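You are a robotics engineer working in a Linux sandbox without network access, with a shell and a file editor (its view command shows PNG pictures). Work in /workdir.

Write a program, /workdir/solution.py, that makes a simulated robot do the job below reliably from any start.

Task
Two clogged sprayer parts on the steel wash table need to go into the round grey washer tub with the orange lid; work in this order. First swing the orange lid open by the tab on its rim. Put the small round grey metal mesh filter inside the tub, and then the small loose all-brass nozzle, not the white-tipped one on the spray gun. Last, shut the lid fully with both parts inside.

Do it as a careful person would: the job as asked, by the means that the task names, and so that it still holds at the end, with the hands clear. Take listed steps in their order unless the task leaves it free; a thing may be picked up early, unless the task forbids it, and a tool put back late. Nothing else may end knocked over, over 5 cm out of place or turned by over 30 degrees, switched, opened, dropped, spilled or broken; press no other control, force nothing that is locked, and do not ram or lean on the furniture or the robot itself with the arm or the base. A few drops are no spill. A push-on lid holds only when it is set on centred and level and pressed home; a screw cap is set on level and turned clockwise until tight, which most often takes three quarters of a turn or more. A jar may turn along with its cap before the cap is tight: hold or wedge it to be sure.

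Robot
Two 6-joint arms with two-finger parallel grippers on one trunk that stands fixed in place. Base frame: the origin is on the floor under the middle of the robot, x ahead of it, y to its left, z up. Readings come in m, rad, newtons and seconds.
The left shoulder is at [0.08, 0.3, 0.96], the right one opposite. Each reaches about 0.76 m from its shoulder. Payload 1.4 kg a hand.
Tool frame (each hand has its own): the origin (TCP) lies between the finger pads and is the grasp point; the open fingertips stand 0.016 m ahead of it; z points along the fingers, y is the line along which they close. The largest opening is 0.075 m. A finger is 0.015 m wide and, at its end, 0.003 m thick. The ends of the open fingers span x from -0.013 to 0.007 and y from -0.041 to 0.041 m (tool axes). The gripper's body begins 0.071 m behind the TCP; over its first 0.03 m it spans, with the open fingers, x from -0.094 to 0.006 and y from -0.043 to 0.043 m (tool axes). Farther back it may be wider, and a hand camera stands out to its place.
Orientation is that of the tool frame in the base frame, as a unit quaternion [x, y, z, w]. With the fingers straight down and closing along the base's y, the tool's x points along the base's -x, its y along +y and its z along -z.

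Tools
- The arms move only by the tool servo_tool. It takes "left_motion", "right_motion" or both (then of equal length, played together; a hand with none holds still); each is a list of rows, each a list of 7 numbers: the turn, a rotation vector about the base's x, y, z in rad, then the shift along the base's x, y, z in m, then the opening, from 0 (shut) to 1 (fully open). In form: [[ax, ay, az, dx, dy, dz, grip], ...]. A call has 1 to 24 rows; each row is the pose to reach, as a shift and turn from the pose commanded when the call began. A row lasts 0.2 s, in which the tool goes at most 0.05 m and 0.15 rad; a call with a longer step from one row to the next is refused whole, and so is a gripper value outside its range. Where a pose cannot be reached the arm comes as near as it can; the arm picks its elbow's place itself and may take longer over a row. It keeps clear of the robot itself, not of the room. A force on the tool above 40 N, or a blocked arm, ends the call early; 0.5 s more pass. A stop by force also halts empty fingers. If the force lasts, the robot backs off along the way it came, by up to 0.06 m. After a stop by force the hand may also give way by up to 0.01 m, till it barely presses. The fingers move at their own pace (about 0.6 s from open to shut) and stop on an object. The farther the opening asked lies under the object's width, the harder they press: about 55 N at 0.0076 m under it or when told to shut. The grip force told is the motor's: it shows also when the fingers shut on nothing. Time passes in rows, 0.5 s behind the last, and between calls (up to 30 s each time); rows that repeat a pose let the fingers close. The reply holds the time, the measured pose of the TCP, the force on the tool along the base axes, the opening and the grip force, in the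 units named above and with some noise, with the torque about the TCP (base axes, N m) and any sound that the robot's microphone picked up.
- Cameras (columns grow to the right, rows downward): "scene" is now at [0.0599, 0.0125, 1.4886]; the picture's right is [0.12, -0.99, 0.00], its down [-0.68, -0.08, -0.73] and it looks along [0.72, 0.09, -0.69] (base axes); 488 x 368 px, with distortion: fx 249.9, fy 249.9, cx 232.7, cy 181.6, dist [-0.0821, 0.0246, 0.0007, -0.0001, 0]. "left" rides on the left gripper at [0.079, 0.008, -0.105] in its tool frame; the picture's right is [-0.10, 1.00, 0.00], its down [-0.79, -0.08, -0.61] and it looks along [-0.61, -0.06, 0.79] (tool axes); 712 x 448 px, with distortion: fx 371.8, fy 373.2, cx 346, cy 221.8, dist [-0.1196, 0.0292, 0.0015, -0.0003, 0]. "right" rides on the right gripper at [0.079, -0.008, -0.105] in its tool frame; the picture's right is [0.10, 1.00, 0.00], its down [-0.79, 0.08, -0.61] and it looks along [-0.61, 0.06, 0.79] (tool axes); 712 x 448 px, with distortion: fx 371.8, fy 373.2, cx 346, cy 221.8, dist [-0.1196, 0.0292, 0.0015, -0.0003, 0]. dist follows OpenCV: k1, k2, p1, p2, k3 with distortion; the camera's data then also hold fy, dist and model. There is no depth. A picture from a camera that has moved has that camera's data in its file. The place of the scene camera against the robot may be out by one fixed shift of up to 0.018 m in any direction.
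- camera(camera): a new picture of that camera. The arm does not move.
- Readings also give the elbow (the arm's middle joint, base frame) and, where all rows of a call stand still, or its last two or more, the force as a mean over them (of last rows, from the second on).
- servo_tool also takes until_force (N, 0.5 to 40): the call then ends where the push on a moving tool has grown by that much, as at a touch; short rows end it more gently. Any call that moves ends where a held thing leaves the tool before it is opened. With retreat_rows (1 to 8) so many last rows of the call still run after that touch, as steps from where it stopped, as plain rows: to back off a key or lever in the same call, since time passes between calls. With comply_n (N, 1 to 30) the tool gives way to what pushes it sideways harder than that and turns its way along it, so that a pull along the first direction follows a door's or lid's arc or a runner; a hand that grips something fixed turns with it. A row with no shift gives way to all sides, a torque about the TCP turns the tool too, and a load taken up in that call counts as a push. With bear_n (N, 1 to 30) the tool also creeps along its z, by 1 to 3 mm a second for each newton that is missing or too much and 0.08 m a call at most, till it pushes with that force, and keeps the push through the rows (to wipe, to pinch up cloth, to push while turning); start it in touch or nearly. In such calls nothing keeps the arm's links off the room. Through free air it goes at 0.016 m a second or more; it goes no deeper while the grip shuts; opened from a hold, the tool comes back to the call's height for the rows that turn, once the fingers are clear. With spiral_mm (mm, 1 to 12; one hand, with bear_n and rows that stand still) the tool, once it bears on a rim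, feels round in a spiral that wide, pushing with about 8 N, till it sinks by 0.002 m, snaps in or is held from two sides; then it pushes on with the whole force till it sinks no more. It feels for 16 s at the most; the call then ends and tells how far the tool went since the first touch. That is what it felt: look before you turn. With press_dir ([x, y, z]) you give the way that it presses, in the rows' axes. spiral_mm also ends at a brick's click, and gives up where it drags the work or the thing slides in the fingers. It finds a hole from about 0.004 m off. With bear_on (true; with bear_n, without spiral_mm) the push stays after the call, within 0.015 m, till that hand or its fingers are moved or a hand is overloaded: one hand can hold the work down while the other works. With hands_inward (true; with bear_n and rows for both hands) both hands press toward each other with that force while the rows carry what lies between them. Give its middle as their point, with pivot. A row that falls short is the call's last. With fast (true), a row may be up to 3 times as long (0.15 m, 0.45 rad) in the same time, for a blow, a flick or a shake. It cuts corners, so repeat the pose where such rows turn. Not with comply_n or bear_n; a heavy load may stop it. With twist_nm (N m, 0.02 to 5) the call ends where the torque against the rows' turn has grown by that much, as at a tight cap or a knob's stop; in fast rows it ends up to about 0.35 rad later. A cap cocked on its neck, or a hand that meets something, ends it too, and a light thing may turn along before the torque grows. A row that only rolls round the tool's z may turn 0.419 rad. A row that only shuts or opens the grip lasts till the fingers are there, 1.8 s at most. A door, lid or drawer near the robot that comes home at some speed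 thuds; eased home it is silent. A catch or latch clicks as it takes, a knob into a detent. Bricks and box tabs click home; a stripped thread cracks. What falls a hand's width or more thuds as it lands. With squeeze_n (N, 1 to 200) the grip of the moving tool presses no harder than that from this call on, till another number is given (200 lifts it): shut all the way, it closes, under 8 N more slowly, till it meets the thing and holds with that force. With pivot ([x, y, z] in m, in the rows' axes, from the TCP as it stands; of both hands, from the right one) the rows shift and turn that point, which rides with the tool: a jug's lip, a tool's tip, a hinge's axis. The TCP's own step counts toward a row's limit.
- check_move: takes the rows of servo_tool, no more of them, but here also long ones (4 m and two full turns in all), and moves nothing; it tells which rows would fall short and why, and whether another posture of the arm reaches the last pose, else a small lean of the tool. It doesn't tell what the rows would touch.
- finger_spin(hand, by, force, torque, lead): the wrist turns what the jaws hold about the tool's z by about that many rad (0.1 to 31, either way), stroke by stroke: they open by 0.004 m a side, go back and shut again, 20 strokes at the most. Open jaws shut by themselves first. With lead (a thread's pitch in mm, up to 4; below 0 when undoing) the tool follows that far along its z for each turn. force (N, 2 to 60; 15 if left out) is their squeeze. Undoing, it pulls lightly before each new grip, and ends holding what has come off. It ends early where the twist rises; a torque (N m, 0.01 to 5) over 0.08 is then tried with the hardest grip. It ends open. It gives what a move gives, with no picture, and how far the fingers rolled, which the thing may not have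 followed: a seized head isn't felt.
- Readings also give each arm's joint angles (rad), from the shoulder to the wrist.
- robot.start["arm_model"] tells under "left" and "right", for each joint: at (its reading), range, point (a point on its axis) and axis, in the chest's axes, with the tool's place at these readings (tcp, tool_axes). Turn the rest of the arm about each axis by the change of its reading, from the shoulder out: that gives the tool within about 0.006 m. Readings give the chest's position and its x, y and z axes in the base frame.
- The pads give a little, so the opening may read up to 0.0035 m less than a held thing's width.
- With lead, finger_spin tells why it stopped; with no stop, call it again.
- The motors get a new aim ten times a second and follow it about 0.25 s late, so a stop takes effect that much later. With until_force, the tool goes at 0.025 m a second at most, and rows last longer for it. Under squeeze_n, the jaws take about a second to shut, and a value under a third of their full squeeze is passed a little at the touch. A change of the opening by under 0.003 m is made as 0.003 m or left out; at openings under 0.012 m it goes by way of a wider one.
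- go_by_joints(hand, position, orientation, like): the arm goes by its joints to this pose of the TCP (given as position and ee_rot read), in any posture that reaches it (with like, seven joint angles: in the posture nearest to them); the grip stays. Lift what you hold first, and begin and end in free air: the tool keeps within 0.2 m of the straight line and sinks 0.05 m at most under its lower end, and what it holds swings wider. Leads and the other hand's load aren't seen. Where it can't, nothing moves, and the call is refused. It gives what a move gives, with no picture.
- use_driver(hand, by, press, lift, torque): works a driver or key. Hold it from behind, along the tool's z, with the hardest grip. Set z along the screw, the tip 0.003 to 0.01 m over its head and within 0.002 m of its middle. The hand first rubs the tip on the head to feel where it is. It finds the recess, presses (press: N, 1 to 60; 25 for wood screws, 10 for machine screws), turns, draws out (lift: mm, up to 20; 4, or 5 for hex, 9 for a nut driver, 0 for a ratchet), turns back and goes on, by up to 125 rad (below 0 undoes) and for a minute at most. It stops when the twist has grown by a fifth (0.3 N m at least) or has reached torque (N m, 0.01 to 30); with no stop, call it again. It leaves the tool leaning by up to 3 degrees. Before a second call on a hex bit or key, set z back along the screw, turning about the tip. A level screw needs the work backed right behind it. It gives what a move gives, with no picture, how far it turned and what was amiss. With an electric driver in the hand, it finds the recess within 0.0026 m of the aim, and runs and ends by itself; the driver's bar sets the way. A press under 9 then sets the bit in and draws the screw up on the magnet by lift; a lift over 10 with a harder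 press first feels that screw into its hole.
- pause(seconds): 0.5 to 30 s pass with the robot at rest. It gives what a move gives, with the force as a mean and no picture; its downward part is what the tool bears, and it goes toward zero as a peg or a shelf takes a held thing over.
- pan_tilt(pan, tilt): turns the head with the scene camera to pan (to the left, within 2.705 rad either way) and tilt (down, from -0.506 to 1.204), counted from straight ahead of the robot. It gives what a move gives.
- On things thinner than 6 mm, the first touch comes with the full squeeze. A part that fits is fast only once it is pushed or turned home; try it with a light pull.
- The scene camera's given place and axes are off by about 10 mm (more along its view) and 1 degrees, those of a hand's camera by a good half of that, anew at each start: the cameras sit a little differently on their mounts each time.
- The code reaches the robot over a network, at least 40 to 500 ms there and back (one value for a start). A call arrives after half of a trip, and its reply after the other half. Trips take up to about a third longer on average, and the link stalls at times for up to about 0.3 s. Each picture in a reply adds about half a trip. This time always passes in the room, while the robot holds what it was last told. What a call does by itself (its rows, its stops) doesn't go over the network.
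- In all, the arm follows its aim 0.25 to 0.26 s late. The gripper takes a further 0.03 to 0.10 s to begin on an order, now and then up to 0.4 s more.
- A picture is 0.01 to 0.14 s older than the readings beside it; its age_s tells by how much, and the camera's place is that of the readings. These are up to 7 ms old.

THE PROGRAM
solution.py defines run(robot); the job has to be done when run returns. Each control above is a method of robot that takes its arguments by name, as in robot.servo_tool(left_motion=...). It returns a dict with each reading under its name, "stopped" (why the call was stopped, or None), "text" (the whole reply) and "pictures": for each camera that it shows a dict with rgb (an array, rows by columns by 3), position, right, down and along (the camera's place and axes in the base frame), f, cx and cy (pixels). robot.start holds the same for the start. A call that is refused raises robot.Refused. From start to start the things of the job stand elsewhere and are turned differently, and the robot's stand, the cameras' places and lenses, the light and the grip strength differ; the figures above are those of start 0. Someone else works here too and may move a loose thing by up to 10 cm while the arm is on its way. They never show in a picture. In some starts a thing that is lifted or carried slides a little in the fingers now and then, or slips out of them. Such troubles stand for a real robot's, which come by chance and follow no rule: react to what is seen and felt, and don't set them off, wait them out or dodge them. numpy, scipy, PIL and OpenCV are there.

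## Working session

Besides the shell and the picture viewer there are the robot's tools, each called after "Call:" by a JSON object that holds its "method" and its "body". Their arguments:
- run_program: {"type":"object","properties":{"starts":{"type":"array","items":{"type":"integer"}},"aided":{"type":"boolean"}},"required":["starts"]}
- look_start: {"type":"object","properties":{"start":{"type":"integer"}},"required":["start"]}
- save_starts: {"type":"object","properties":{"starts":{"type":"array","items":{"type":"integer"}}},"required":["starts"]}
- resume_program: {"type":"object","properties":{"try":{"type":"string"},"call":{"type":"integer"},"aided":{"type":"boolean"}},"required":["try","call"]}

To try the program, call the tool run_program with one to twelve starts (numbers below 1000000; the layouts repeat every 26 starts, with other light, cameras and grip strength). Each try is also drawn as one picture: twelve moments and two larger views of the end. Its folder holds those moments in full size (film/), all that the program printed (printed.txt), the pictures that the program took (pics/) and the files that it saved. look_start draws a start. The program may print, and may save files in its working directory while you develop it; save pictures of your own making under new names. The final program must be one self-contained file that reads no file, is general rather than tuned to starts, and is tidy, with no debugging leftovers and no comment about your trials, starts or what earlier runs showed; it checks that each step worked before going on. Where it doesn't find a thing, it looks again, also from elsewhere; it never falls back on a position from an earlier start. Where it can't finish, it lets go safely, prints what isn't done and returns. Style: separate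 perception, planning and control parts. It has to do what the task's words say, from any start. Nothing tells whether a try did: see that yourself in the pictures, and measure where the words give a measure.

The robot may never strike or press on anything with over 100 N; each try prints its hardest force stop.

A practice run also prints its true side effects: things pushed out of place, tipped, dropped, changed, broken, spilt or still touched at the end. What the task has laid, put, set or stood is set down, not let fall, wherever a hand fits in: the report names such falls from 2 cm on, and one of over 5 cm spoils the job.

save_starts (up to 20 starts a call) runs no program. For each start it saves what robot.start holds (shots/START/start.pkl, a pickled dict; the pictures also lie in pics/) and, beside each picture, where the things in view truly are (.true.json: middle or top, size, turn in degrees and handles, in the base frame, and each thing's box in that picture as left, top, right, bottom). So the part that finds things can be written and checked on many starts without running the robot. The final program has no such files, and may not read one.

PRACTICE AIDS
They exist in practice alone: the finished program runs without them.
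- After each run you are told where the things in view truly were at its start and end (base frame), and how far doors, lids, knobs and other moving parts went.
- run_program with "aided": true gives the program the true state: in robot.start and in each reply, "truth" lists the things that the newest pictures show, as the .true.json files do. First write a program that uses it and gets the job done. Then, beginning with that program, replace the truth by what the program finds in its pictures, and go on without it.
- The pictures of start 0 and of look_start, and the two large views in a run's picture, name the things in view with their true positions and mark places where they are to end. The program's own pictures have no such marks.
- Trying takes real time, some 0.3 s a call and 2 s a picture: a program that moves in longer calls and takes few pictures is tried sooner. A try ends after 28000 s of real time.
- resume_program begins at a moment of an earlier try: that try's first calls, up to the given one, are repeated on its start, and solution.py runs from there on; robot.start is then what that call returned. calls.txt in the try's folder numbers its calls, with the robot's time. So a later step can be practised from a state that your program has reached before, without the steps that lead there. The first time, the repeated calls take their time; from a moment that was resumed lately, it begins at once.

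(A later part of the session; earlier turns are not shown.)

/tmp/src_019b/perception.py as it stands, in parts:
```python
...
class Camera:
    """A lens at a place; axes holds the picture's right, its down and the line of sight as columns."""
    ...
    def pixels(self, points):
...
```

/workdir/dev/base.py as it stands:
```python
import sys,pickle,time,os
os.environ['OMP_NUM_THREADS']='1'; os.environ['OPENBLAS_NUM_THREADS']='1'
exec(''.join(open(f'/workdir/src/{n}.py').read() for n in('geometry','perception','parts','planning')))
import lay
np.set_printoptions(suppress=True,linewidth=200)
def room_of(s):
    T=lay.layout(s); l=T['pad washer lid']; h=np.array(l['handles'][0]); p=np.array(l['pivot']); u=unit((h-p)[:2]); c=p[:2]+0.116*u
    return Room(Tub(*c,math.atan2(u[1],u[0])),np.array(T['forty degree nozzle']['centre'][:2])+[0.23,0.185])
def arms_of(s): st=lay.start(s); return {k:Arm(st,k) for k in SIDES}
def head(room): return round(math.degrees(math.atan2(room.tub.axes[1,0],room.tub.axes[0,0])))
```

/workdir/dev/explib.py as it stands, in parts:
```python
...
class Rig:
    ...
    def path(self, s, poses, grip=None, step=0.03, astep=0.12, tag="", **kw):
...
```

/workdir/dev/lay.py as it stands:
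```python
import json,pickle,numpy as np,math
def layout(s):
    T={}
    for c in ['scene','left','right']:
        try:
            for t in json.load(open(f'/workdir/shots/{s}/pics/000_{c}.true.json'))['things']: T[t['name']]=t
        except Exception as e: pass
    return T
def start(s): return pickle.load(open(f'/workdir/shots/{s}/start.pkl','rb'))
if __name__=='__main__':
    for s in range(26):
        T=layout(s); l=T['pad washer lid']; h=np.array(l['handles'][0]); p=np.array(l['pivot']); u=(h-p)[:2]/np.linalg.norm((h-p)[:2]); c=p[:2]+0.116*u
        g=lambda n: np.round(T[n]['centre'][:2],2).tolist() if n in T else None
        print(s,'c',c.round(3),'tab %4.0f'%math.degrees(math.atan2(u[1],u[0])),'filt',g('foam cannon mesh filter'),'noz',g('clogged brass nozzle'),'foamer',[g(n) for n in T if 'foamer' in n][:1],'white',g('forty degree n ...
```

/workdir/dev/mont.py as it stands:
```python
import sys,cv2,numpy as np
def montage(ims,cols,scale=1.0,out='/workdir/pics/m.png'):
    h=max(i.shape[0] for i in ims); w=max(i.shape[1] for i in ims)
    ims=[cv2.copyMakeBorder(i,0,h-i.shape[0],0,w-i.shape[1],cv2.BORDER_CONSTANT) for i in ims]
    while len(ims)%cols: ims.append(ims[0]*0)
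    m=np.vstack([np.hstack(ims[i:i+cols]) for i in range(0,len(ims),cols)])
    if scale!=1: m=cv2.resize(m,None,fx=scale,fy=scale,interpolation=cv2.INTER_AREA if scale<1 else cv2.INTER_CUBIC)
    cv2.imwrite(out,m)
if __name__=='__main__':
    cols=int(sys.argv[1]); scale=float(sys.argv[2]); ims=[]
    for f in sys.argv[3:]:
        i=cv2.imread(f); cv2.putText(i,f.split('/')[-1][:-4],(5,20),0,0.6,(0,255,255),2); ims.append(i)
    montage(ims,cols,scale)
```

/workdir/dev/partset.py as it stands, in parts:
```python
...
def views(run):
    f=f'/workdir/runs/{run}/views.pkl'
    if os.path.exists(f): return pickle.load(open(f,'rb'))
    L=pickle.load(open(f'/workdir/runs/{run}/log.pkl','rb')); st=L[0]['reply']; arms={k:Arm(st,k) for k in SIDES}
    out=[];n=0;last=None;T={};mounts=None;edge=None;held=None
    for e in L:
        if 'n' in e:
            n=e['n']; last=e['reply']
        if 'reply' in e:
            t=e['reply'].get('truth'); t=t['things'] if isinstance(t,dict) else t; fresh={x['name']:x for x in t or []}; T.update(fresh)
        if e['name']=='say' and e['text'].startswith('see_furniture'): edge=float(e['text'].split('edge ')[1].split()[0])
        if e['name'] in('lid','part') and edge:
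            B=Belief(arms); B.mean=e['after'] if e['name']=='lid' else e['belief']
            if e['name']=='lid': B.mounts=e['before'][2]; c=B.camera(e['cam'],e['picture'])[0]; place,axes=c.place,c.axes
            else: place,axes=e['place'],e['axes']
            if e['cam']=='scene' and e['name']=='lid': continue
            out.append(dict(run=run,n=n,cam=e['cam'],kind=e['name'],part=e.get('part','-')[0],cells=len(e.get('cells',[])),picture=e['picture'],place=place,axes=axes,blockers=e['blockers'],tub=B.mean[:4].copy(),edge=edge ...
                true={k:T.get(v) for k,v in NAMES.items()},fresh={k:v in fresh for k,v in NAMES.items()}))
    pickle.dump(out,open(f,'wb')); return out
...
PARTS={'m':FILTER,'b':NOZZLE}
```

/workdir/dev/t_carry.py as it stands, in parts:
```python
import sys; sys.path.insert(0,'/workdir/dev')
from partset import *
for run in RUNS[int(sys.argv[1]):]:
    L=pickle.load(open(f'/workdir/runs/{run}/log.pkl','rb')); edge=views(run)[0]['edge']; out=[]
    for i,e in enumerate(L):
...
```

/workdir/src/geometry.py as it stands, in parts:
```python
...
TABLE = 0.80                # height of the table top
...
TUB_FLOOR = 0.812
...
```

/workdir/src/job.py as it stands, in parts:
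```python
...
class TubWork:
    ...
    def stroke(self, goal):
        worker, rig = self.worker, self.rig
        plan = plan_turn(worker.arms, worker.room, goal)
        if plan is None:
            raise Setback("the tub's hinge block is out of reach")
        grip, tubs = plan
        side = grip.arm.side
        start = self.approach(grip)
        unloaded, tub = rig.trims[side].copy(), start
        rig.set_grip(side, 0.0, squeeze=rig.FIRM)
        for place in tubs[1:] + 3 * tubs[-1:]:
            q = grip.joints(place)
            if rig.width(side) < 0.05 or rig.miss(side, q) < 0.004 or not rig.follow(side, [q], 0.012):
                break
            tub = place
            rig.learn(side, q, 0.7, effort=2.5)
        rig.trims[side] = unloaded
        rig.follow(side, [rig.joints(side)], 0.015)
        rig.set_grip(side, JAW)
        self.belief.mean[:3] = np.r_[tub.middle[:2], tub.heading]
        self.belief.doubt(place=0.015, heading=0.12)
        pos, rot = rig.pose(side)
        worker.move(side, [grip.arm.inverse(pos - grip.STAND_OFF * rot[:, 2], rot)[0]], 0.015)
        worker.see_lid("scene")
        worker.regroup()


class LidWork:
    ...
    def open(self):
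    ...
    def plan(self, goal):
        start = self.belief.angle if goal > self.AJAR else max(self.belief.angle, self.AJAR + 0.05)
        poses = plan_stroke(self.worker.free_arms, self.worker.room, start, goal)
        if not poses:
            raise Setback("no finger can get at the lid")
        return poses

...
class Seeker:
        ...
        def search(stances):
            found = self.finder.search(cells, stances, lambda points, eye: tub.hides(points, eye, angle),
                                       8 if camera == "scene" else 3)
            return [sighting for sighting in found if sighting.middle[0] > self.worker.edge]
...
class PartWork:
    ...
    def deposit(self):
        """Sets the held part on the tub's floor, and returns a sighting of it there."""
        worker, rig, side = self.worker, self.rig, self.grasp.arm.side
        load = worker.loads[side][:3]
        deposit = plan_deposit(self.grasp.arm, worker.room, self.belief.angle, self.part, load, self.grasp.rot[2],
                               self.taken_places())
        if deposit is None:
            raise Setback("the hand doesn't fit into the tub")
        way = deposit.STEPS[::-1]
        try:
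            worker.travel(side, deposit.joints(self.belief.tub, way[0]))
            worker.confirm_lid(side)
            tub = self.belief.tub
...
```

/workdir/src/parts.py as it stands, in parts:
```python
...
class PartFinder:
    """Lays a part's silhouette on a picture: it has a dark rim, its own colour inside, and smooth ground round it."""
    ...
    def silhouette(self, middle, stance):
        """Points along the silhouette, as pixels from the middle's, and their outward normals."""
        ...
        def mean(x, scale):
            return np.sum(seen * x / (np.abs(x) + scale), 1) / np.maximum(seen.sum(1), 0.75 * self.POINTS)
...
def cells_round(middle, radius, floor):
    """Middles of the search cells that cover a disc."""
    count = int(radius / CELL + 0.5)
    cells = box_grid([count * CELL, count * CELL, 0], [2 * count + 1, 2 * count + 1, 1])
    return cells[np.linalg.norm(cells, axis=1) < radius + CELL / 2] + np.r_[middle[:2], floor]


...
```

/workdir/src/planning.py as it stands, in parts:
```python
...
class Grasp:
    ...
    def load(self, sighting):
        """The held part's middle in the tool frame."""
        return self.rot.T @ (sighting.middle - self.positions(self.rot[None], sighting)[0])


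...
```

Call:
{"method": "run_program", "body": {"starts": [19,33,35,36,37,38,39,40,41,42], "aided": true}}

```text
start 19: the program ran to its end; ended at 372 s after 237 calls; force stops 0; side effects: none; picture: runs/023_start19/film.png
truly, at the start (base frame, m): pad washer lid middle [0.586, 0.038, 0.917], turned to -0.0 degrees (shut 0.0, open 95.0); pad washer middle [0.579, 0.038, 0.855], turned 89.0 degrees; wash sponge middle [0.5, -0.38, 0.817]; air blow gun middle [0.6, 0.402, 0.812], turned 61.0 degrees; air blow gun trigger middle [0.562, 0.395, 0.812], turned to -0.0 degrees (shut 0.0, open 18.0); forty degree nozzle middle [0.64, -0.185, 0.816], turned 90.0 degrees; spray gun trigger middle [0.584, -0.518, 0.816], turned to -0.0 degrees (shut 0.0, open 18.0); pad washer crank middle [0.582, 0.075, 0.945], turned to -0.0 degrees (shut 0.0, open 360.0); spray gun middle [0.577, -0.395, 0.816], turned 86.0 degrees
truly, at the end (base frame, m): pad washer lid middle [0.587, 0.032, 0.917], turned to 0.0 degrees (shut 0.0, open 95.0); pad washer middle [0.579, 0.033, 0.855], turned 88.0 degrees; air blow gun middle [0.6, 0.402, 0.812], turned 61.0 degrees; wash sponge middle [0.5, -0.38, 0.817]; air blow gun trigger middle [0.562, 0.395, 0.812], turned to -0.0 degrees (shut 0.0, open 18.0); spray gun trigger middle [0.584, -0.518, 0.816], turned to -0.0 degrees (shut 0.0, open 18.0); spray gun middle [0.577, -0.395, 0.816], turned 86.0 degrees; pad washer crank middle [0.583, 0.069, 0.945], turned to -1.1 degrees (shut 0.0, open 360.0); forty degree nozzle middle [0.64, -0.185, 0.816], turned 90.0 degrees
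truly, parts that move: pad washer lid turns from 0 (shut) to 95 (open) degrees: -0 at the start, -0 to 91.1 on the way, 0 at the end; air blow gun trigger turns from 0 (shut) to 18 (open) degrees: -0 at the start, -0 to -0 on the way, -0 at the end; spray gun trigger turns from 0 (shut) to 18 (open) degrees: -0 at the start, -0 to -0 on the way, -0 at the end; pad washer crank turns from 0 (shut) to 360 (open) degrees: -0 at the start, -1.4 to -0 on the way, -1.1 at the end; foamer vent button slides from 0 (shut) to 3 (open) mm: -0 at the start, -0 to -0 on the way, -0 at the end; foamer pump slides from 0 (shut) to 55 (open) mm: -0 at the start, -0 to -0 on the way, -0 at the end; foamer thumb trigger slides from 0 (shut) to 3 (open) mm: -0 at the start, -0 to -0 on the way, -0 at the end; blower trigger slides from 0 (shut) to 3 (open) mm: -0 at the start, -0 to -0 on the way, -0 at the end
Done: both parts are in the tub and the lid is shut.

start 33: the program ran to its end; ended at 289 s after 152 calls; force stops 0; side effects: none; picture: runs/023_start33/film.png
truly, at the start (base frame, m): pad washer lid middle [0.534, 0.025, 0.917], turned to -0.0 degrees (shut 0.0, open 95.0); foam cannon mesh filter middle [0.428, -0.214, 0.808], turned -115.0 degrees; pad washer middle [0.534, 0.032, 0.855], turned -2.0 degrees; clogged brass nozzle middle [0.391, 0.234, 0.817], turned -168.0 degrees; air blow gun middle [0.55, 0.352, 0.812], turned 61.0 degrees; air blow gun trigger middle [0.512, 0.345, 0.812], turned to -0.0 degrees (shut 0.0, open 18.0); wash sponge middle [0.45, -0.43, 0.817]; forty degree nozzle middle [0.59, -0.235, 0.816], turned 90.0 degrees; spray gun trigger middle [0.534, -0.568, 0.816], turned to -0.0 degrees (shut 0.0, open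 18.0); spray gun middle [0.527, -0.445, 0.816], turned 86.0 degrees; pad washer crank middle [0.571, 0.029, 0.945], turned to -0.0 degrees (shut 0.0, open 360.0); microfiber towel middle [0.825, 0.29, 0.803], its own corners [[0.911, 0.203, 0.801], [0.912, 0.21, 0.803], [0.907, 0.209, 0.804], [0.903, 0.207, 0.806]], 27% lying open
truly, at the end (base frame, m): pad washer lid middle [0.534, 0.025, 0.917], turned to 0.0 degrees (shut 0.0, open 95.0); pad washer middle [0.534, 0.032, 0.855], turned -2.0 degrees; wash sponge middle [0.45, -0.43, 0.817]; air blow gun middle [0.55, 0.352, 0.812], turned 61.0 degrees; air blow gun trigger middle [0.512, 0.345, 0.812], turned to -0.0 degrees (shut 0.0, open 18.0); spray gun trigger middle [0.534, -0.568, 0.816], turned to -0.0 degrees (shut 0.0, open 18.0); spray gun middle [0.527, -0.445, 0.816], turned 86.0 degrees; forty degree nozzle middle [0.59, -0.235, 0.816], turned 90.0 degrees; pad washer crank middle [0.571, 0.029, 0.945], turned to 0.8 degrees (shut 0.0, open 360.0)
truly, parts that move: pad washer lid turns from 0 (shut) to 95 (open) degrees: -0 at the start, -0 to 91 on the way, 0 at the end; air blow gun trigger turns from 0 (shut) to 18 (open) degrees: -0 at the start, -0 to -0 on the way, -0 at the end; spray gun trigger turns from 0 (shut) to 18 (open) degrees: -0 at the start, -0 to -0 on the way, -0 at the end; pad washer crank turns from 0 (shut) to 360 (open) degrees: -0 at the start, -0 to 1.2 on the way, 0.8 at the end; foamer vent button slides from 0 (shut) to 3 (open) mm: -0 at the start, -0 to -0 on the way, -0 at the end; foamer pump slides from 0 (shut) to 55 (open) mm: -0 at the start, -0 to -0 on the way, -0 at the end; foamer thumb trigger slides from 0 (shut) to 3 (open) mm: -0 at the start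, -0 to -0 on the way, -0 at the end; sprung scrubbing wheel slides from 0 (shut) to 24 (open) mm: -0 at the start, -0 to 16.9 on the way, 16.9 at the end
Done: both parts are in the tub and the lid is shut.

start 35: the program ran to its end; ended at 293 s after 161 calls; force stops 0; side effects: none; picture: runs/023_start35/film.png
truly, at the start (base frame, m): pad washer lid middle [0.609, -0.008, 0.917], turned to -0.0 degrees (shut 0.0, open 95.0); foam cannon mesh filter middle [0.45, -0.243, 0.808], turned -71.0 degrees; pad washer middle [0.607, -0.001, 0.855], turned 12.0 degrees; clogged brass nozzle middle [0.597, 0.264, 0.817], turned -92.0 degrees; wash sponge middle [0.5, -0.38, 0.817]; air blow gun middle [0.6, 0.402, 0.812], turned 61.0 degrees; forty degree nozzle middle [0.64, -0.185, 0.816], turned 90.0 degrees; spray gun trigger middle [0.584, -0.518, 0.816], turned to -0.0 degrees (shut 0.0, open 18.0); spray gun middle [0.577, -0.395, 0.816], turned 86.0 degrees; pad washer crank middle [0.644, 0.005, 0.945], turned to -0.0 degrees (shut 0.0, open 360.0)
truly, at the end (base frame, m): pad washer lid middle [0.609, -0.008, 0.917], turned to -0.0 degrees (shut 0.0, open 95.0); pad washer middle [0.607, -0.001, 0.855], turned 13.0 degrees; wash sponge middle [0.5, -0.38, 0.817]; air blow gun middle [0.6, 0.402, 0.812], turned 61.0 degrees; air blow gun trigger middle [0.562, 0.395, 0.812], turned to -0.0 degrees (shut 0.0, open 18.0); spray gun trigger middle [0.584, -0.518, 0.816], turned to -0.0 degrees (shut 0.0, open 18.0); spray gun middle [0.577, -0.395, 0.816], turned 86.0 degrees; forty degree nozzle middle [0.64, -0.185, 0.816], turned 90.0 degrees
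truly, parts that move: pad washer lid turns from 0 (shut) to 95 (open) degrees: -0 at the start, -0 to 90.8 on the way, -0 at the end; spray gun trigger turns from 0 (shut) to 18 (open) degrees: -0 at the start, -0 to -0 on the way, -0 at the end; pad washer crank turns from 0 (shut) to 360 (open) degrees: -0 at the start, -0 to 1.1 on the way, 0.7 at the end; air blow gun trigger turns from 0 (shut) to 18 (open) degrees: -0 at the start, -0 to -0 on the way, -0 at the end; foamer vent button slides from 0 (shut) to 3 (open) mm: -0 at the start, -0 to -0 on the way, -0 at the end; foamer pump slides from 0 (shut) to 55 (open) mm: -0 at the start, -0 to -0 on the way, -0 at the end; foamer thumb trigger slides from 0 (shut) to 3 (open) mm: -0 at the start, -0 to -0 on the way, -0 at the end; sprung scrubbing wheel slides from 0 (shut) to 24 (open) mm: -0 at the start, -0 to 5.5 on the way, 5.5 at the end
Done: both parts are in the tub and the lid is shut.

start 36: the program ran to its end; ended at 266 s after 172 calls; force stops 0; side effects: none; picture: runs/023_start36/film.png
truly, at the start (base frame, m): pad washer lid middle [0.586, 0.046, 0.917], turned to -0.0 degrees (shut 0.0, open 95.0); foam cannon mesh filter middle [0.4, -0.279, 0.808], turned 107.0 degrees; pad washer middle [0.585, 0.039, 0.855], turned 170.0 degrees; wash sponge middle [0.45, -0.38, 0.817]; air blow gun middle [0.55, 0.402, 0.812], turned 61.0 degrees; air blow gun trigger middle [0.512, 0.395, 0.812], turned to -0.0 degrees (shut 0.0, open 18.0); forty degree nozzle middle [0.59, -0.185, 0.816], turned 90.0 degrees; spray gun trigger middle [0.534, -0.518, 0.816], turned to -0.0 degrees (shut 0.0, open 18.0); spray gun middle [0.527, -0.395, 0.816], turned 86.0 degrees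; pad washer crank middle [0.549, 0.047, 0.945], turned to -0.0 degrees (shut 0.0, open 360.0); microfiber towel middle [0.825, 0.34, 0.803], its own corners [[0.911, 0.253, 0.801], [0.912, 0.26, 0.803], [0.907, 0.259, 0.804], [0.903, 0.257, 0.806]], 27% lying open
truly, at the end (base frame, m): pad washer lid middle [0.569, 0.041, 0.917], turned to 0.0 degrees (shut 0.0, open 95.0); foam cannon mesh filter middle [0.567, 0.074, 0.82], turned 24.0 degrees; pad washer middle [0.569, 0.034, 0.855], turned 175.0 degrees; clogged brass nozzle middle [0.558, 0.024, 0.829], turned 77.0 degrees; wash sponge middle [0.45, -0.38, 0.817]; air blow gun middle [0.55, 0.402, 0.812], turned 61.0 degrees; air blow gun trigger middle [0.512, 0.395, 0.812], turned to -0.0 degrees (shut 0.0, open 18.0); spray gun trigger middle [0.534, -0.518, 0.816], turned to -0.0 degrees (shut 0.0, open 18.0); spray gun middle [0.527, -0.395, 0.816], turned 86.0 degrees; forty degree nozzle middle [0.59, -0.185, 0.816], turned 90.0 degrees; pad washer crank middle [0.532, 0.039, 0.945], turned to 0.6 degrees (shut 0.0, open 360.0); blower trigger middle [0.85, -0.445, 0.971], slid to -0.0 (shut 0.0, open 0.003)
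truly, parts that move: pad washer lid turns from 0 (shut) to 95 (open) degrees: -0 at the start, -0 to 90.6 on the way, 0 at the end; air blow gun trigger turns from 0 (shut) to 18 (open) degrees: -0 at the start, -0 to -0 on the way, -0 at the end; spray gun trigger turns from 0 (shut) to 18 (open) degrees: -0 at the start, -0 to -0 on the way, -0 at the end; pad washer crank turns from 0 (shut) to 360 (open) degrees: -0 at the start, -0 to 1 on the way, 0.6 at the end; blower trigger slides from 0 (shut) to 3 (open) mm: -0 at the start, -0 to -0 on the way, -0 at the end; foamer vent button slides from 0 (shut) to 3 (open) mm: -0 at the start, -0 to -0 on the way, -0 at the end; foamer pump slides from 0 (shut) to 55 (open) mm: -0 at the start, -0 to -0 on the way, -0 at the end; foamer thumb trigger slides from 0 (shut) to 3 (open) mm: -0 at the start, -0 to -0 on the way, -0 at the end
Done: both parts are in the tub and the lid is shut.

start 37: the program ran to its end; ended at 409 s after 219 calls; force stops 1, the hardest at 40 N; side effects: none; picture: runs/023_start37/film.png
truly, at the start (base frame, m): pad washer lid middle [0.58, -0.028, 0.917], turned to -0.0 degrees (shut 0.0, open 95.0); foam cannon mesh filter middle [0.412, -0.171, 0.808], turned 99.0 degrees; pad washer middle [0.579, -0.035, 0.855], turned 170.0 degrees; clogged brass nozzle middle [0.472, 0.149, 0.817], turned -131.0 degrees; air blow gun middle [0.55, 0.352, 0.812], turned 61.0 degrees; air blow gun trigger middle [0.512, 0.345, 0.812], turned to -0.0 degrees (shut 0.0, open 18.0); wash sponge middle [0.45, -0.43, 0.817]; forty degree nozzle middle [0.59, -0.235, 0.816], turned 90.0 degrees; spray gun trigger middle [0.534, -0.568, 0.816], turned to -0.0 degrees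 (shut 0.0, open 18.0); pad washer crank middle [0.543, -0.027, 0.945], turned to -0.0 degrees (shut 0.0, open 360.0); spray gun middle [0.527, -0.445, 0.816], turned 86.0 degrees; microfiber towel middle [0.825, 0.29, 0.803], its own corners [[0.911, 0.203, 0.801], [0.912, 0.21, 0.803], [0.907, 0.209, 0.804], [0.903, 0.207, 0.806]], 27% lying open
truly, at the end (base frame, m): pad washer lid middle [0.577, -0.028, 0.917], turned to 0.0 degrees (shut 0.0, open 95.0); foam cannon mesh filter middle [0.574, -0.001, 0.82], turned 77.0 degrees; pad washer middle [0.576, -0.036, 0.855], turned 171.0 degrees; clogged brass nozzle middle [0.56, -0.065, 0.829], turned -110.0 degrees; wash sponge middle [0.45, -0.43, 0.817]; air blow gun middle [0.55, 0.352, 0.812], turned 61.0 degrees; air blow gun trigger middle [0.512, 0.345, 0.812], turned to -0.0 degrees (shut 0.0, open 18.0); spray gun trigger middle [0.534, -0.568, 0.816], turned to -0.0 degrees (shut 0.0, open 18.0); spray gun middle [0.527, -0.445, 0.816], turned 86.0 degrees; forty degree nozzle middle [0.59, -0.235, 0.816], turned 90.0 degrees; pad washer crank middle [0.54, -0.029, 0.945], turned to 1.2 degrees (shut 0.0, open 360.0)
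truly, parts that move: pad washer lid turns from 0 (shut) to 95 (open) degrees: -0 at the start, -0 to 91 on the way, 0 at the end; air blow gun trigger turns from 0 (shut) to 18 (open) degrees: -0 at the start, -0 to -0 on the way, -0 at the end; spray gun trigger turns from 0 (shut) to 18 (open) degrees: -0 at the start, -0 to -0 on the way, -0 at the end; pad washer crank turns from 0 (shut) to 360 (open) degrees: -0 at the start, -0 to 1.8 on the way, 1.2 at the end; foamer vent button slides from 0 (shut) to 3 (open) mm: -0 at the start, -0 to -0 on the way, -0 at the end; foamer pump slides from 0 (shut) to 55 (open) mm: -0 at the start, -0 to -0 on the way, -0 at the end; foamer thumb trigger slides from 0 (shut) to 3 (open) mm: -0 at the start, -0 to -0 on the way, -0 at the end; sprung scrubbing wheel slides from 0 (shut) to 24 (open) mm: -0 at the start, -0 to 16.9 on the way, 16.9 at the end
setback: the mesh filter is not where it was
setback: the lid was in the way of the mesh filter
Done: both parts are in the tub and the lid is shut.

start 38: the program ran to its end; ended at 431 s after 268 calls; force stops 0; side effects: none; picture: runs/023_start38/film.png
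truly, at the start (base frame, m): pad washer lid middle [0.549, -0.021, 0.917], turned to -0.0 degrees (shut 0.0, open 95.0); foam cannon mesh filter middle [0.446, -0.228, 0.808], turned 79.0 degrees; pad washer middle [0.542, -0.021, 0.855], turned 90.0 degrees; wash sponge middle [0.5, -0.38, 0.817]; air blow gun middle [0.6, 0.402, 0.812], turned 61.0 degrees; forty degree nozzle middle [0.64, -0.185, 0.816], turned 90.0 degrees; spray gun trigger middle [0.584, -0.518, 0.816], turned to -0.0 degrees (shut 0.0, open 18.0); spray gun middle [0.577, -0.395, 0.816], turned 86.0 degrees; pad washer crank middle [0.544, 0.016, 0.945], turned to -0.0 degrees (shut 0.0, open 360.0)
truly, at the end (base frame, m): pad washer lid middle [0.541, -0.016, 0.917], turned to -0.0 degrees (shut 0.0, open 95.0); pad washer middle [0.533, -0.016, 0.855], turned 91.0 degrees; wash sponge middle [0.5, -0.38, 0.817]; air blow gun middle [0.6, 0.402, 0.812], turned 61.0 degrees; air blow gun trigger middle [0.562, 0.395, 0.812], turned to -0.0 degrees (shut 0.0, open 18.0); spray gun trigger middle [0.584, -0.518, 0.816], turned to -0.0 degrees (shut 0.0, open 18.0); spray gun middle [0.577, -0.395, 0.816], turned 86.0 degrees; pad washer crank middle [0.537, 0.021, 0.945], turned to -2.6 degrees (shut 0.0, open 360.0); forty degree nozzle middle [0.64, -0.185, 0.816], turned 90.0 degrees
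truly, parts that move: pad washer lid turns from 0 (shut) to 95 (open) degrees: -0 at the start, -0 to 91.6 on the way, -0 at the end; spray gun trigger turns from 0 (shut) to 18 (open) degrees: -0 at the start, -0 to -0 on the way, -0 at the end; pad washer crank turns from 0 (shut) to 360 (open) degrees: -0 at the start, -3.2 to 0.2 on the way, -2.6 at the end; air blow gun trigger turns from 0 (shut) to 18 (open) degrees: -0 at the start, -0 to -0 on the way, -0 at the end; foamer vent button slides from 0 (shut) to 3 (open) mm: -0 at the start, -0 to -0 on the way, -0 at the end; foamer pump slides from 0 (shut) to 55 (open) mm: -0 at the start, -0 to -0 on the way, -0 at the end; foamer thumb trigger slides from 0 (shut) to 3 (open) mm: -0 at the start, -0 to -0 on the way, -0 at the end; sprung scrubbing wheel slides from 0 (shut) to 24 (open) mm: -0 at the start, -0 to 5.5 on the way, 5.5 at the end
setback: the brass nozzle slid out of the fingers
Done: both parts are in the tub and the lid is shut.

start 39: the program ran to its end; ended at 252 s after 151 calls; force stops 1, the hardest at 40 N; side effects: none; picture: runs/023_start39/film.png
truly, at the start (base frame, m): pad washer lid middle [0.549, -0.012, 0.917], turned to -0.0 degrees (shut 0.0, open 95.0); foam cannon mesh filter middle [0.37, -0.126, 0.808], turned 42.0 degrees; pad washer middle [0.549, -0.005, 0.855], turned 0.0 degrees; clogged brass nozzle middle [0.342, 0.228, 0.817], turned 179.0 degrees; air blow gun middle [0.5, 0.352, 0.812], turned 61.0 degrees; air blow gun trigger middle [0.462, 0.345, 0.812], turned to -0.0 degrees (shut 0.0, open 18.0); wash sponge middle [0.4, -0.43, 0.817]; forty degree nozzle middle [0.54, -0.235, 0.816], turned 90.0 degrees; spray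 gun trigger middle [0.484, -0.568, 0.816], turned to -0.0 degrees (shut 0.0, open 18.0); spray gun middle [0.477, -0.445, 0.816], turned 86.0 degrees; pad washer crank middle [0.586, -0.007, 0.945], turned to -0.0 degrees (shut 0.0, open 360.0); microfiber towel middle [0.775, 0.29, 0.803], its own corners [[0.861, 0.203, 0.801], [0.862, 0.21, 0.803], [0.857, 0.209, 0.804], [0.853, 0.207, 0.806]], 27% lying open; pump foamer middle [0.762, -0.05, 0.907], turned -90.0 degrees
truly, at the end (base frame, m): pad washer lid middle [0.549, -0.012, 0.917], turned to 0.0 degrees (shut 0.0, open 95.0); pad washer middle [0.549, -0.004, 0.855], turned 0.0 degrees; wash sponge middle [0.4, -0.43, 0.817]; air blow gun trigger middle [0.462, 0.345, 0.812], turned to -0.0 degrees (shut 0.0, open 18.0); air blow gun middle [0.5, 0.352, 0.812], turned 61.0 degrees; spray gun trigger middle [0.484, -0.568, 0.816], turned to -0.0 degrees (shut 0.0, open 18.0); spray gun middle [0.477, -0.445, 0.816], turned 86.0 degrees; forty degree nozzle middle [0.54, -0.235, 0.816], turned 90.0 degrees; blower trigger middle [0.8, -0.495, 0.971], slid to -0.0 (shut 0.0, open 0.003); fifteen degree nozzle middle [0.855, -0.43, 1.075], turned 90.0 degrees; twenty-five degree nozzle middle [0.855, -0.5, 1.075], turned 90.0 degrees; pad washer crank middle [0.586, -0.007, 0.945], turned to 0.5 degrees (shut 0.0, open 360.0)
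truly, parts that move: pad washer lid turns from 0 (shut) to 95 (open) degrees: -0 at the start, -0 to 91.2 on the way, 0 at the end; air blow gun trigger turns from 0 (shut) to 18 (open) degrees: -0 at the start, -0 to -0 on the way, -0 at the end; spray gun trigger turns from 0 (shut) to 18 (open) degrees: -0 at the start, -0 to -0 on the way, -0 at the end; pad washer crank turns from 0 (shut) to 360 (open) degrees: -0 at the start, -0 to 1 on the way, 0.5 at the end; blower trigger slides from 0 (shut) to 3 (open) mm: -0 at the start, -0 to -0 on the way, -0 at the end; foamer vent button slides from 0 (shut) to 3 (open) mm: -0 at the start, -0 to -0 on the way, -0 at the end; foamer pump slides from 0 (shut) to 55 (open) mm: -0 at the start, -0 to -0 on the way, -0 at the end; foamer thumb trigger slides from 0 (shut) to 3 (open) mm: -0 at the start, -0 to -0 on the way, -0 at the end
Done: both parts are in the tub and the lid is shut.

start 40: the program ran to its end; ended at 337 s after 217 calls; force stops 1, the hardest at 40 N; side effects: none; picture: runs/023_start40/film.png
truly, at the start (base frame, m): pad washer lid middle [0.592, 0.01, 0.917], turned to -0.0 degrees (shut 0.0, open 95.0); foam cannon mesh filter middle [0.454, -0.164, 0.808], turned 86.0 degrees; pad washer middle [0.592, 0.003, 0.855], turned -176.0 degrees; clogged brass nozzle middle [0.469, 0.164, 0.817], turned 75.0 degrees; wash sponge middle [0.5, -0.38, 0.817]; air blow gun middle [0.6, 0.402, 0.812], turned 61.0 degrees; air blow gun trigger middle [0.562, 0.395, 0.812], turned to -0.0 degrees (shut 0.0, open 18.0); forty degree nozzle middle [0.64, -0.185, 0.816], turned 90.0 degrees; spray gun trigger middle [0.584, -0.518, 0.816], turned to -0.0 degrees (shut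 0.0, open 18.0); spray gun middle [0.577, -0.395, 0.816], turned 86.0 degrees; pad washer crank middle [0.555, 0.002, 0.945], turned to -0.0 degrees (shut 0.0, open 360.0)
truly, at the end (base frame, m): pad washer lid middle [0.585, 0.009, 0.917], turned to -0.0 degrees (shut 0.0, open 95.0); foam cannon mesh filter middle [0.577, 0.027, 0.82], turned 105.0 degrees; pad washer middle [0.586, 0.002, 0.855], turned -173.0 degrees; clogged brass nozzle middle [0.577, -0.044, 0.829], turned 81.0 degrees; wash sponge middle [0.5, -0.38, 0.817]; air blow gun middle [0.6, 0.402, 0.812], turned 61.0 degrees; air blow gun trigger middle [0.562, 0.395, 0.812], turned to -0.0 degrees (shut 0.0, open 18.0); spray gun trigger middle [0.584, -0.518, 0.816], turned to -0.0 degrees (shut 0.0, open 18.0); spray gun middle [0.577, -0.395, 0.816], turned 86.0 degrees; forty degree nozzle middle [0.64, -0.185, 0.816], turned 90.0 degrees; pad washer crank middle [0.549, -0.001, 0.945], turned to 1.3 degrees (shut 0.0, open 360.0)
truly, parts that move: pad washer lid turns from 0 (shut) to 95 (open) degrees: -0 at the start, -0 to 90.3 on the way, -0 at the end; air blow gun trigger turns from 0 (shut) to 18 (open) degrees: -0 at the start, -0 to -0 on the way, -0 at the end; spray gun trigger turns from 0 (shut) to 18 (open) degrees: -0 at the start, -0 to -0 on the way, -0 at the end; pad washer crank turns from 0 (shut) to 360 (open) degrees: -0 at the start, -0 to 1.8 on the way, 1.3 at the end; foamer vent button slides from 0 (shut) to 3 (open) mm: -0 at the start, -0 to -0 on the way, -0 at the end; foamer pump slides from 0 (shut) to 55 (open) mm: -0 at the start, -0 to -0 on the way, -0 at the end; foamer thumb trigger slides from 0 (shut) to 3 (open) mm: -0 at the start, -0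 to -0 on the way, -0 at the end; sprung scrubbing wheel slides from 0 (shut) to 24 (open) mm: -0 at the start, -0 to 16.9 on the way, 16.9 at the end
setback: the lid was in the way of the mesh filter
Done: both parts are in the tub and the lid is shut.

start 41: the program ran to its end; ended at 277 s after 176 calls; force stops 0; side effects: none; picture: runs/023_start41/film.png
truly, at the start (base frame, m): pad washer lid middle [0.552, -0.047, 0.917], turned to -0.0 degrees (shut 0.0, open 95.0); foam cannon mesh filter middle [0.411, -0.28, 0.808], turned 63.0 degrees; pad washer middle [0.559, -0.046, 0.855], turned -82.0 degrees; clogged brass nozzle middle [0.419, 0.171, 0.817], turned 90.0 degrees; air blow gun middle [0.55, 0.352, 0.812], turned 61.0 degrees; air blow gun trigger middle [0.512, 0.345, 0.812], turned to -0.0 degrees (shut 0.0, open 18.0); wash sponge middle [0.45, -0.43, 0.817]; forty degree nozzle middle [0.59, -0.235, 0.816], turned 90.0 degrees; pad washer crank middle [0.562, -0.082, 0.945], turned to -0.0 degrees (shut 0.0, open 360.0); spray gun trigger middle [0.534, -0.568, 0.816], turned to -0.0 degrees (shut 0.0, open 18.0); spray gun middle [0.527, -0.445, 0.816], turned 86.0 degrees; microfiber towel middle [0.825, 0.29, 0.803], its own corners [[0.911, 0.203, 0.801], [0.912, 0.21, 0.803], [0.907, 0.209, 0.804], [0.903, 0.207, 0.806]], 27% lying open
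truly, at the end (base frame, m): pad washer lid middle [0.552, -0.046, 0.917], turned to 0.0 degrees (shut 0.0, open 95.0); pad washer middle [0.56, -0.045, 0.855], turned -82.0 degrees; wash sponge middle [0.45, -0.43, 0.817]; air blow gun middle [0.55, 0.352, 0.812], turned 61.0 degrees; air blow gun trigger middle [0.512, 0.345, 0.812], turned to -0.0 degrees (shut 0.0, open 18.0); spray gun trigger middle [0.534, -0.568, 0.816], turned to -0.0 degrees (shut 0.0, open 18.0); spray gun middle [0.527, -0.445, 0.816], turned 86.0 degrees; forty degree nozzle middle [0.59, -0.235, 0.816], turned 90.0 degrees; pad washer crank middle [0.562, -0.082, 0.945], turned to -0.5 degrees (shut 0.0, open 360.0)
truly, parts that move: pad washer lid turns from 0 (shut) to 95 (open) degrees: -0 at the start, -0 to 87.8 on the way, 0 at the end; air blow gun trigger turns from 0 (shut) to 18 (open) degrees: -0 at the start, -0 to -0 on the way, -0 at the end; pad washer crank turns from 0 (shut) to 360 (open) degrees: -0 at the start, -0.8 to -0 on the way, -0.5 at the end; spray gun trigger turns from 0 (shut) to 18 (open) degrees: -0 at the start, -0 to -0 on the way, -0 at the end; foamer vent button slides from 0 (shut) to 3 (open) mm: -0 at the start, -0 to -0 on the way, -0 at the end; foamer pump slides from 0 (shut) to 55 (open) mm: -0 at the start, -0 to -0 on the way, -0 at the end; foamer thumb trigger slides from 0 (shut) to 3 (open) mm: -0 at the start, -0 to -0 on the way, -0 at the end; sprung scrubbing wheel slides from 0 (shut) to 24 (open) mm: -0 at the start, -0 to 16.9 on the way, 16.9 at the end
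setback: the mesh filter is not where it was
Done: both parts are in the tub and the lid is shut.

start 42: the program ran to its end; ended at 251 s after 153 calls; force stops 0; side effects: none; picture: runs/023_start42/film.png
truly, at the start (base frame, m): pad washer lid middle [0.48, 0.013, 0.917], turned to -0.0 degrees (shut 0.0, open 95.0); foam cannon mesh filter middle [0.419, -0.173, 0.808], turned 89.0 degrees; pad washer middle [0.482, 0.02, 0.855], turned -16.0 degrees; clogged brass nozzle middle [0.462, 0.212, 0.817], turned 40.0 degrees; air blow gun middle [0.5, 0.352, 0.812], turned 61.0 degrees; air blow gun trigger middle [0.462, 0.345, 0.812], turned to -0.0 degrees (shut 0.0, open 18.0); wash sponge middle [0.4, -0.43, 0.817]; forty degree nozzle middle [0.54, -0.235, 0.816], turned 90.0 degrees; spray gun trigger middle [0.484, -0.568, 0.816], turned to -0.0 degrees (shut 0.0, open 18.0); spray gun middle [0.477, -0.445, 0.816], turned 86.0 degrees; pad washer crank middle [0.516, 0.008, 0.945], turned to -0.0 degrees (shut 0.0, open 360.0); microfiber towel middle [0.775, 0.29, 0.803], its own corners [[0.861, 0.203, 0.801], [0.862, 0.21, 0.803], [0.857, 0.209, 0.804], [0.853, 0.207, 0.806]], 27% lying open; pump foamer middle [0.762, -0.05, 0.907], turned -90.0 degrees
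truly, at the end (base frame, m): pad washer lid middle [0.479, 0.013, 0.917], turned to 0.0 degrees (shut 0.0, open 95.0); pad washer middle [0.482, 0.021, 0.855], turned -16.0 degrees; wash sponge middle [0.4, -0.43, 0.817]; air blow gun trigger middle [0.462, 0.345, 0.812], turned to -0.0 degrees (shut 0.0, open 18.0); air blow gun middle [0.5, 0.352, 0.812], turned 61.0 degrees; spray gun trigger middle [0.484, -0.568, 0.816], turned to -0.0 degrees (shut 0.0, open 18.0); spray gun middle [0.477, -0.445, 0.816], turned 86.0 degrees; forty degree nozzle middle [0.54, -0.235, 0.816], turned 90.0 degrees; blower trigger middle [0.8, -0.495, 0.971], slid to -0.0 (shut 0.0, open 0.003); pad washer crank middle [0.516, 0.009, 0.945], turned to 0.5 degrees (shut 0.0, open 360.0); fifteen degree nozzle middle [0.855, -0.43, 1.075], turned 90.0 degrees; twenty-five degree nozzle middle [0.855, -0.5, 1.075], turned 90.0 degrees
truly, parts that move: pad washer lid turns from 0 (shut) to 95 (open) degrees: -0 at the start, -0 to 90 on the way, 0 at the end; air blow gun trigger turns from 0 (shut) to 18 (open) degrees: -0 at the start, -0 to -0 on the way, -0 at the end; spray gun trigger turns from 0 (shut) to 18 (open) degrees: -0 at the start, -0 to -0 on the way, -0 at the end; pad washer crank turns from 0 (shut) to 360 (open) degrees: -0 at the start, -0.5 to 0.7 on the way, 0.5 at the end; blower trigger slides from 0 (shut) to 3 (open) mm: -0 at the start, -0 to -0 on the way, -0 at the end; foamer vent button slides from 0 (shut) to 3 (open) mm: -0 at the start, -0 to -0 on the way, -0 at the end; foamer pump slides from 0 (shut) to 55 (open) mm: -0 at the start, -0 to -0 on the way, -0 at the end; foamer thumb trigger slides from 0 (shut) to 3 (open) mm: -0 at the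 start, -0 to -0 on the way, -0 at the end
Done: both parts are in the tub and the lid is shut.
```

```bash
cd /workdir; cat > dev/check.py <<'EOF'
"""check RUNPREFIX: true end places of the parts in tub axes, release heights, notable events"""
import sys,glob; sys.path.insert(0,'/workdir/dev')
from base import *
N={'m':'foam cannon mesh filter','b':'clogged brass nozzle'}
for run in sorted(glob.glob('/workdir/runs/%s*'%sys.argv[1])):
    L=pickle.load(open(run+'/log.pkl','rb')); T={}; first={}; rel={}; notes=[]; high={}
    for e in L:
        if 'reply' in e:
            t=e['reply'].get('truth'); t=t['things'] if isinstance(t,dict) else t
            for x in t or []: T[x['name']]=x; first.setdefault(x['name'],x)
            for k,v in N.items():
                if any(x['name']==v for x in t or []): rel[k]=(np.linalg.norm(np.subtract(T[v]['centre'],T['pad washer']['centre'])[:2]),T[v]['centre'][2],T[v]['tilt'])
        if e['name']=='say':
            s=e['text']
            if s.startswith('plan_deposit'): notes.append('f'+s.split('fall ')[1].split()[0])
            if s.startswith('SETBACK'): notes.append('['+s[8:40]+']')
            if s.startswith('settle miss') and float(s.split()[2])>7: notes.append('miss'+s.split()[2])
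            if 'thud' in s: notes.append('thud')
            if s.startswith('flick'): notes.append('F')
            if s.startswith('plan_stroke'): notes.append('S')
            if s.startswith('plan_turn'): notes.append('T')
            if s.strip().startswith('lid') and ' False ' in s: notes.append('x'+s.split()[1][0])
    print(run.split('/')[-1],' '.join('%s r%.3f z%.3f t%d'%(k,*v) for k,v in sorted(rel.items())),' '.join(notes))
EOF
python3 dev/check.py 023; grep -n -B8 -A14 "slid out" runs/023_start38/notes.txt | cut -c1-190
```

```text
023_start19 b r0.032 z0.829 t0 m r0.058 z0.820 t0 T F S S T S
023_start33 b r0.018 z0.829 t0 m r0.036 z0.820 t0 F S S
023_start35 b r0.074 z0.823 t90 m r0.027 z0.820 t0 F S S xl
023_start36 b r0.015 z0.829 t0 m r0.040 z0.820 t0 F F S S
023_start37 b r0.033 z0.829 t0 m r0.035 z0.820 t0 F F S [the mesh filter is not where it ] S [the lid was in the way of the me] S S xr
023_start38 b r0.046 z0.823 t90 m r0.035 z0.820 t0 T F F S [the brass nozzle slid out of the] S T S
023_start39 b r0.034 z0.829 t0 m r0.035 z0.820 t0 F S S
023_start40 b r0.047 z0.829 t0 m r0.027 z0.820 t0 F F xl F S S [the lid was in the way of the me] S S
023_start41 b r0.059 z0.829 t0 m r0.022 z0.820 t0 F S [the mesh filter is not where it ] S miss8.6
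023_start42 b r0.033 z0.829 t0 m r0.038 z0.820 t0 F S S
43-132 look m left 0.70 [0.536 0.006 0.817] next 0.20 err [ 0.2  1.5 -2.8] tilt 0 (1s)
44-134 look b scene 0.75 [0.573 0.141 0.817] next 0.49 err [ 0.4  5.2 -0. ] tilt 0 (1s)
45-137 look b left 0.72 [0.567 0.144 0.819] next -0.03 err [-5.7  7.7  2.3] tilt 0 (1s)
46-137 plan_transfer left cost 1.3 up [-0.59  0.   -0.81] y [0.99 0.11 0.  ] clutter 355 (2s)
47-140 look b left 0.65 [0.569 0.148 0.821] next 0.46 err [-4.2 12.4  3.6] tilt 0 (1s)
48-148 look b left 0.57 [0.567 0.151 0.822] next 0.39 err [-6.  14.9  5.3] tilt 0 (1s)
49-156 set_grip left 0.000 -> 0.0005 tip z 0.8251 (0s)
50-157 set_grip left 0.000 -> 0.0005 tip z 0.8251 (0s)
51:159 SETBACK the brass nozzle slid out of the fingers
52-161    lid scene True [109 112   1   6] angle 91.2+-0.5 true [ 0.544 -0.023 76.108 91.607] err [ 2.5  1.1 -1.2]
53-164 look b left 0.74 [0.568 0.136 0.819] next -0.02 err [-5.6  6.8  2.1] tilt 0 (1s)
54-164 plan_transfer left cost 2.4 up [ 0.07 -0.17 -0.98] y [-0.94  0.29 -0.17] clutter 222 (2s)
55-167 look b left 0.78 [0.569 0.135 0.818] next 0.15 err [-4.5  6.3  1.4] tilt 0 (1s)
56-174 look b left 0.67 [0.568 0.134 0.818] next -0.05 err [-5.8  5.1  1.3] tilt 0 (1s)
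57-182 set_grip left 0.000 -> 0.0146 tip z 0.8231 (0s)
58-183 set_grip left 0.000 -> 0.0143 tip z 0.8233 (0s)
59-185 held err [-6.4  7.1  2.5] tilt 8
60-185 route left legs 4 clear 31 (0s)
61-187    lid left None [] angle 91.2+-0.5 true [ 0.544 -0.023 76.108 91.607] err [ 2.5  1.1 -1.2]
62-188    lid scene True [110 113   1   4] angle 91.2+-0.5 true [ 0.544 -0.023 76.108 91.607] err [ 2.9  0.8 -1.3]
63-192 MOVED clogged brass nozzle [0.522, -0.024, 0.87] -> [0.521, -0.038, 0.846] tilt 26 from tub 0.027
64-193 MOVED clogged brass nozzle [0.521, -0.038, 0.846] -> [0.525, -0.057, 0.833] tilt 27 from tub 0.039
65-196 set_grip left 0.027 -> 0.0273 tip z 0.8368 (0s)
```

```bash
cd /workdir; cat > /tmp/a.py <<'EOF'
import sys; sys.path.insert(0,'/workdir/dev')
from partset import *
from mont import montage
ims=[]
def show(run,n,k):
    v=next(v for v in views(run) if v['n']==n); cam=Camera(v['picture'],v['place'],v['axes']); c=np.array(v['true'][k]['centre'])
    F=PartFinder(cam,PARTS[k],v['blockers'],0.55); fl=TABLE if c[2]<0.819 else TUB_FLOOR
    s=F.search(cells_round(c,0.03,fl),PARTS[k].stances[:1],lambda p,e:np.zeros(len(p),bool),3)[0]
    px=cam.pixels(s.middle); rim,_=F.silhouette(s.middle,s.stance); h=55; z=4
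    im=np.pad(v['picture']['rgb'][...,::-1],((h,h),(h,h),(0,0)))[int(px[1]):int(px[1])+2*h,int(px[0]):int(px[0])+2*h].astype(float)
    im=cv2.resize(np.clip(im*110/im.mean(),0,255).astype(np.uint8),None,fx=z,fy=z,interpolation=cv2.INTER_NEAREST)
    for p in rim: cv2.circle(im,tuple(int(x) for x in (p+px%1+h+0.5)*z),1,(0,255,0),-1)
    cv2.putText(im,f"{run[1:3]}/{run.split('start')[1]} {n} {((s.middle-c)*1000).round()}",(3,16),0,0.55,(0,255,255),2); ims.append(im)
show('023_start38',148,'b'); show('023_start38',174,'b'); show('020_start19',148,'b')
for run in('023_start33','023_start42'):
    V=[v for v in views(run) if v['kind']=='part' and v['part']=='b' and v['cam']!='scene']; show(run,V[-2]['n'],'b'); show(run,V[-1]['n'],'b')
V=[v for v in views(run) if v['kind']=='part' and v['part']=='m' and v['cam']!='scene']; show(run,V[-2]['n'],'m')
montage(ims,4,1)
EOF
python3 /tmp/a.py
```

```text
(no output)
```

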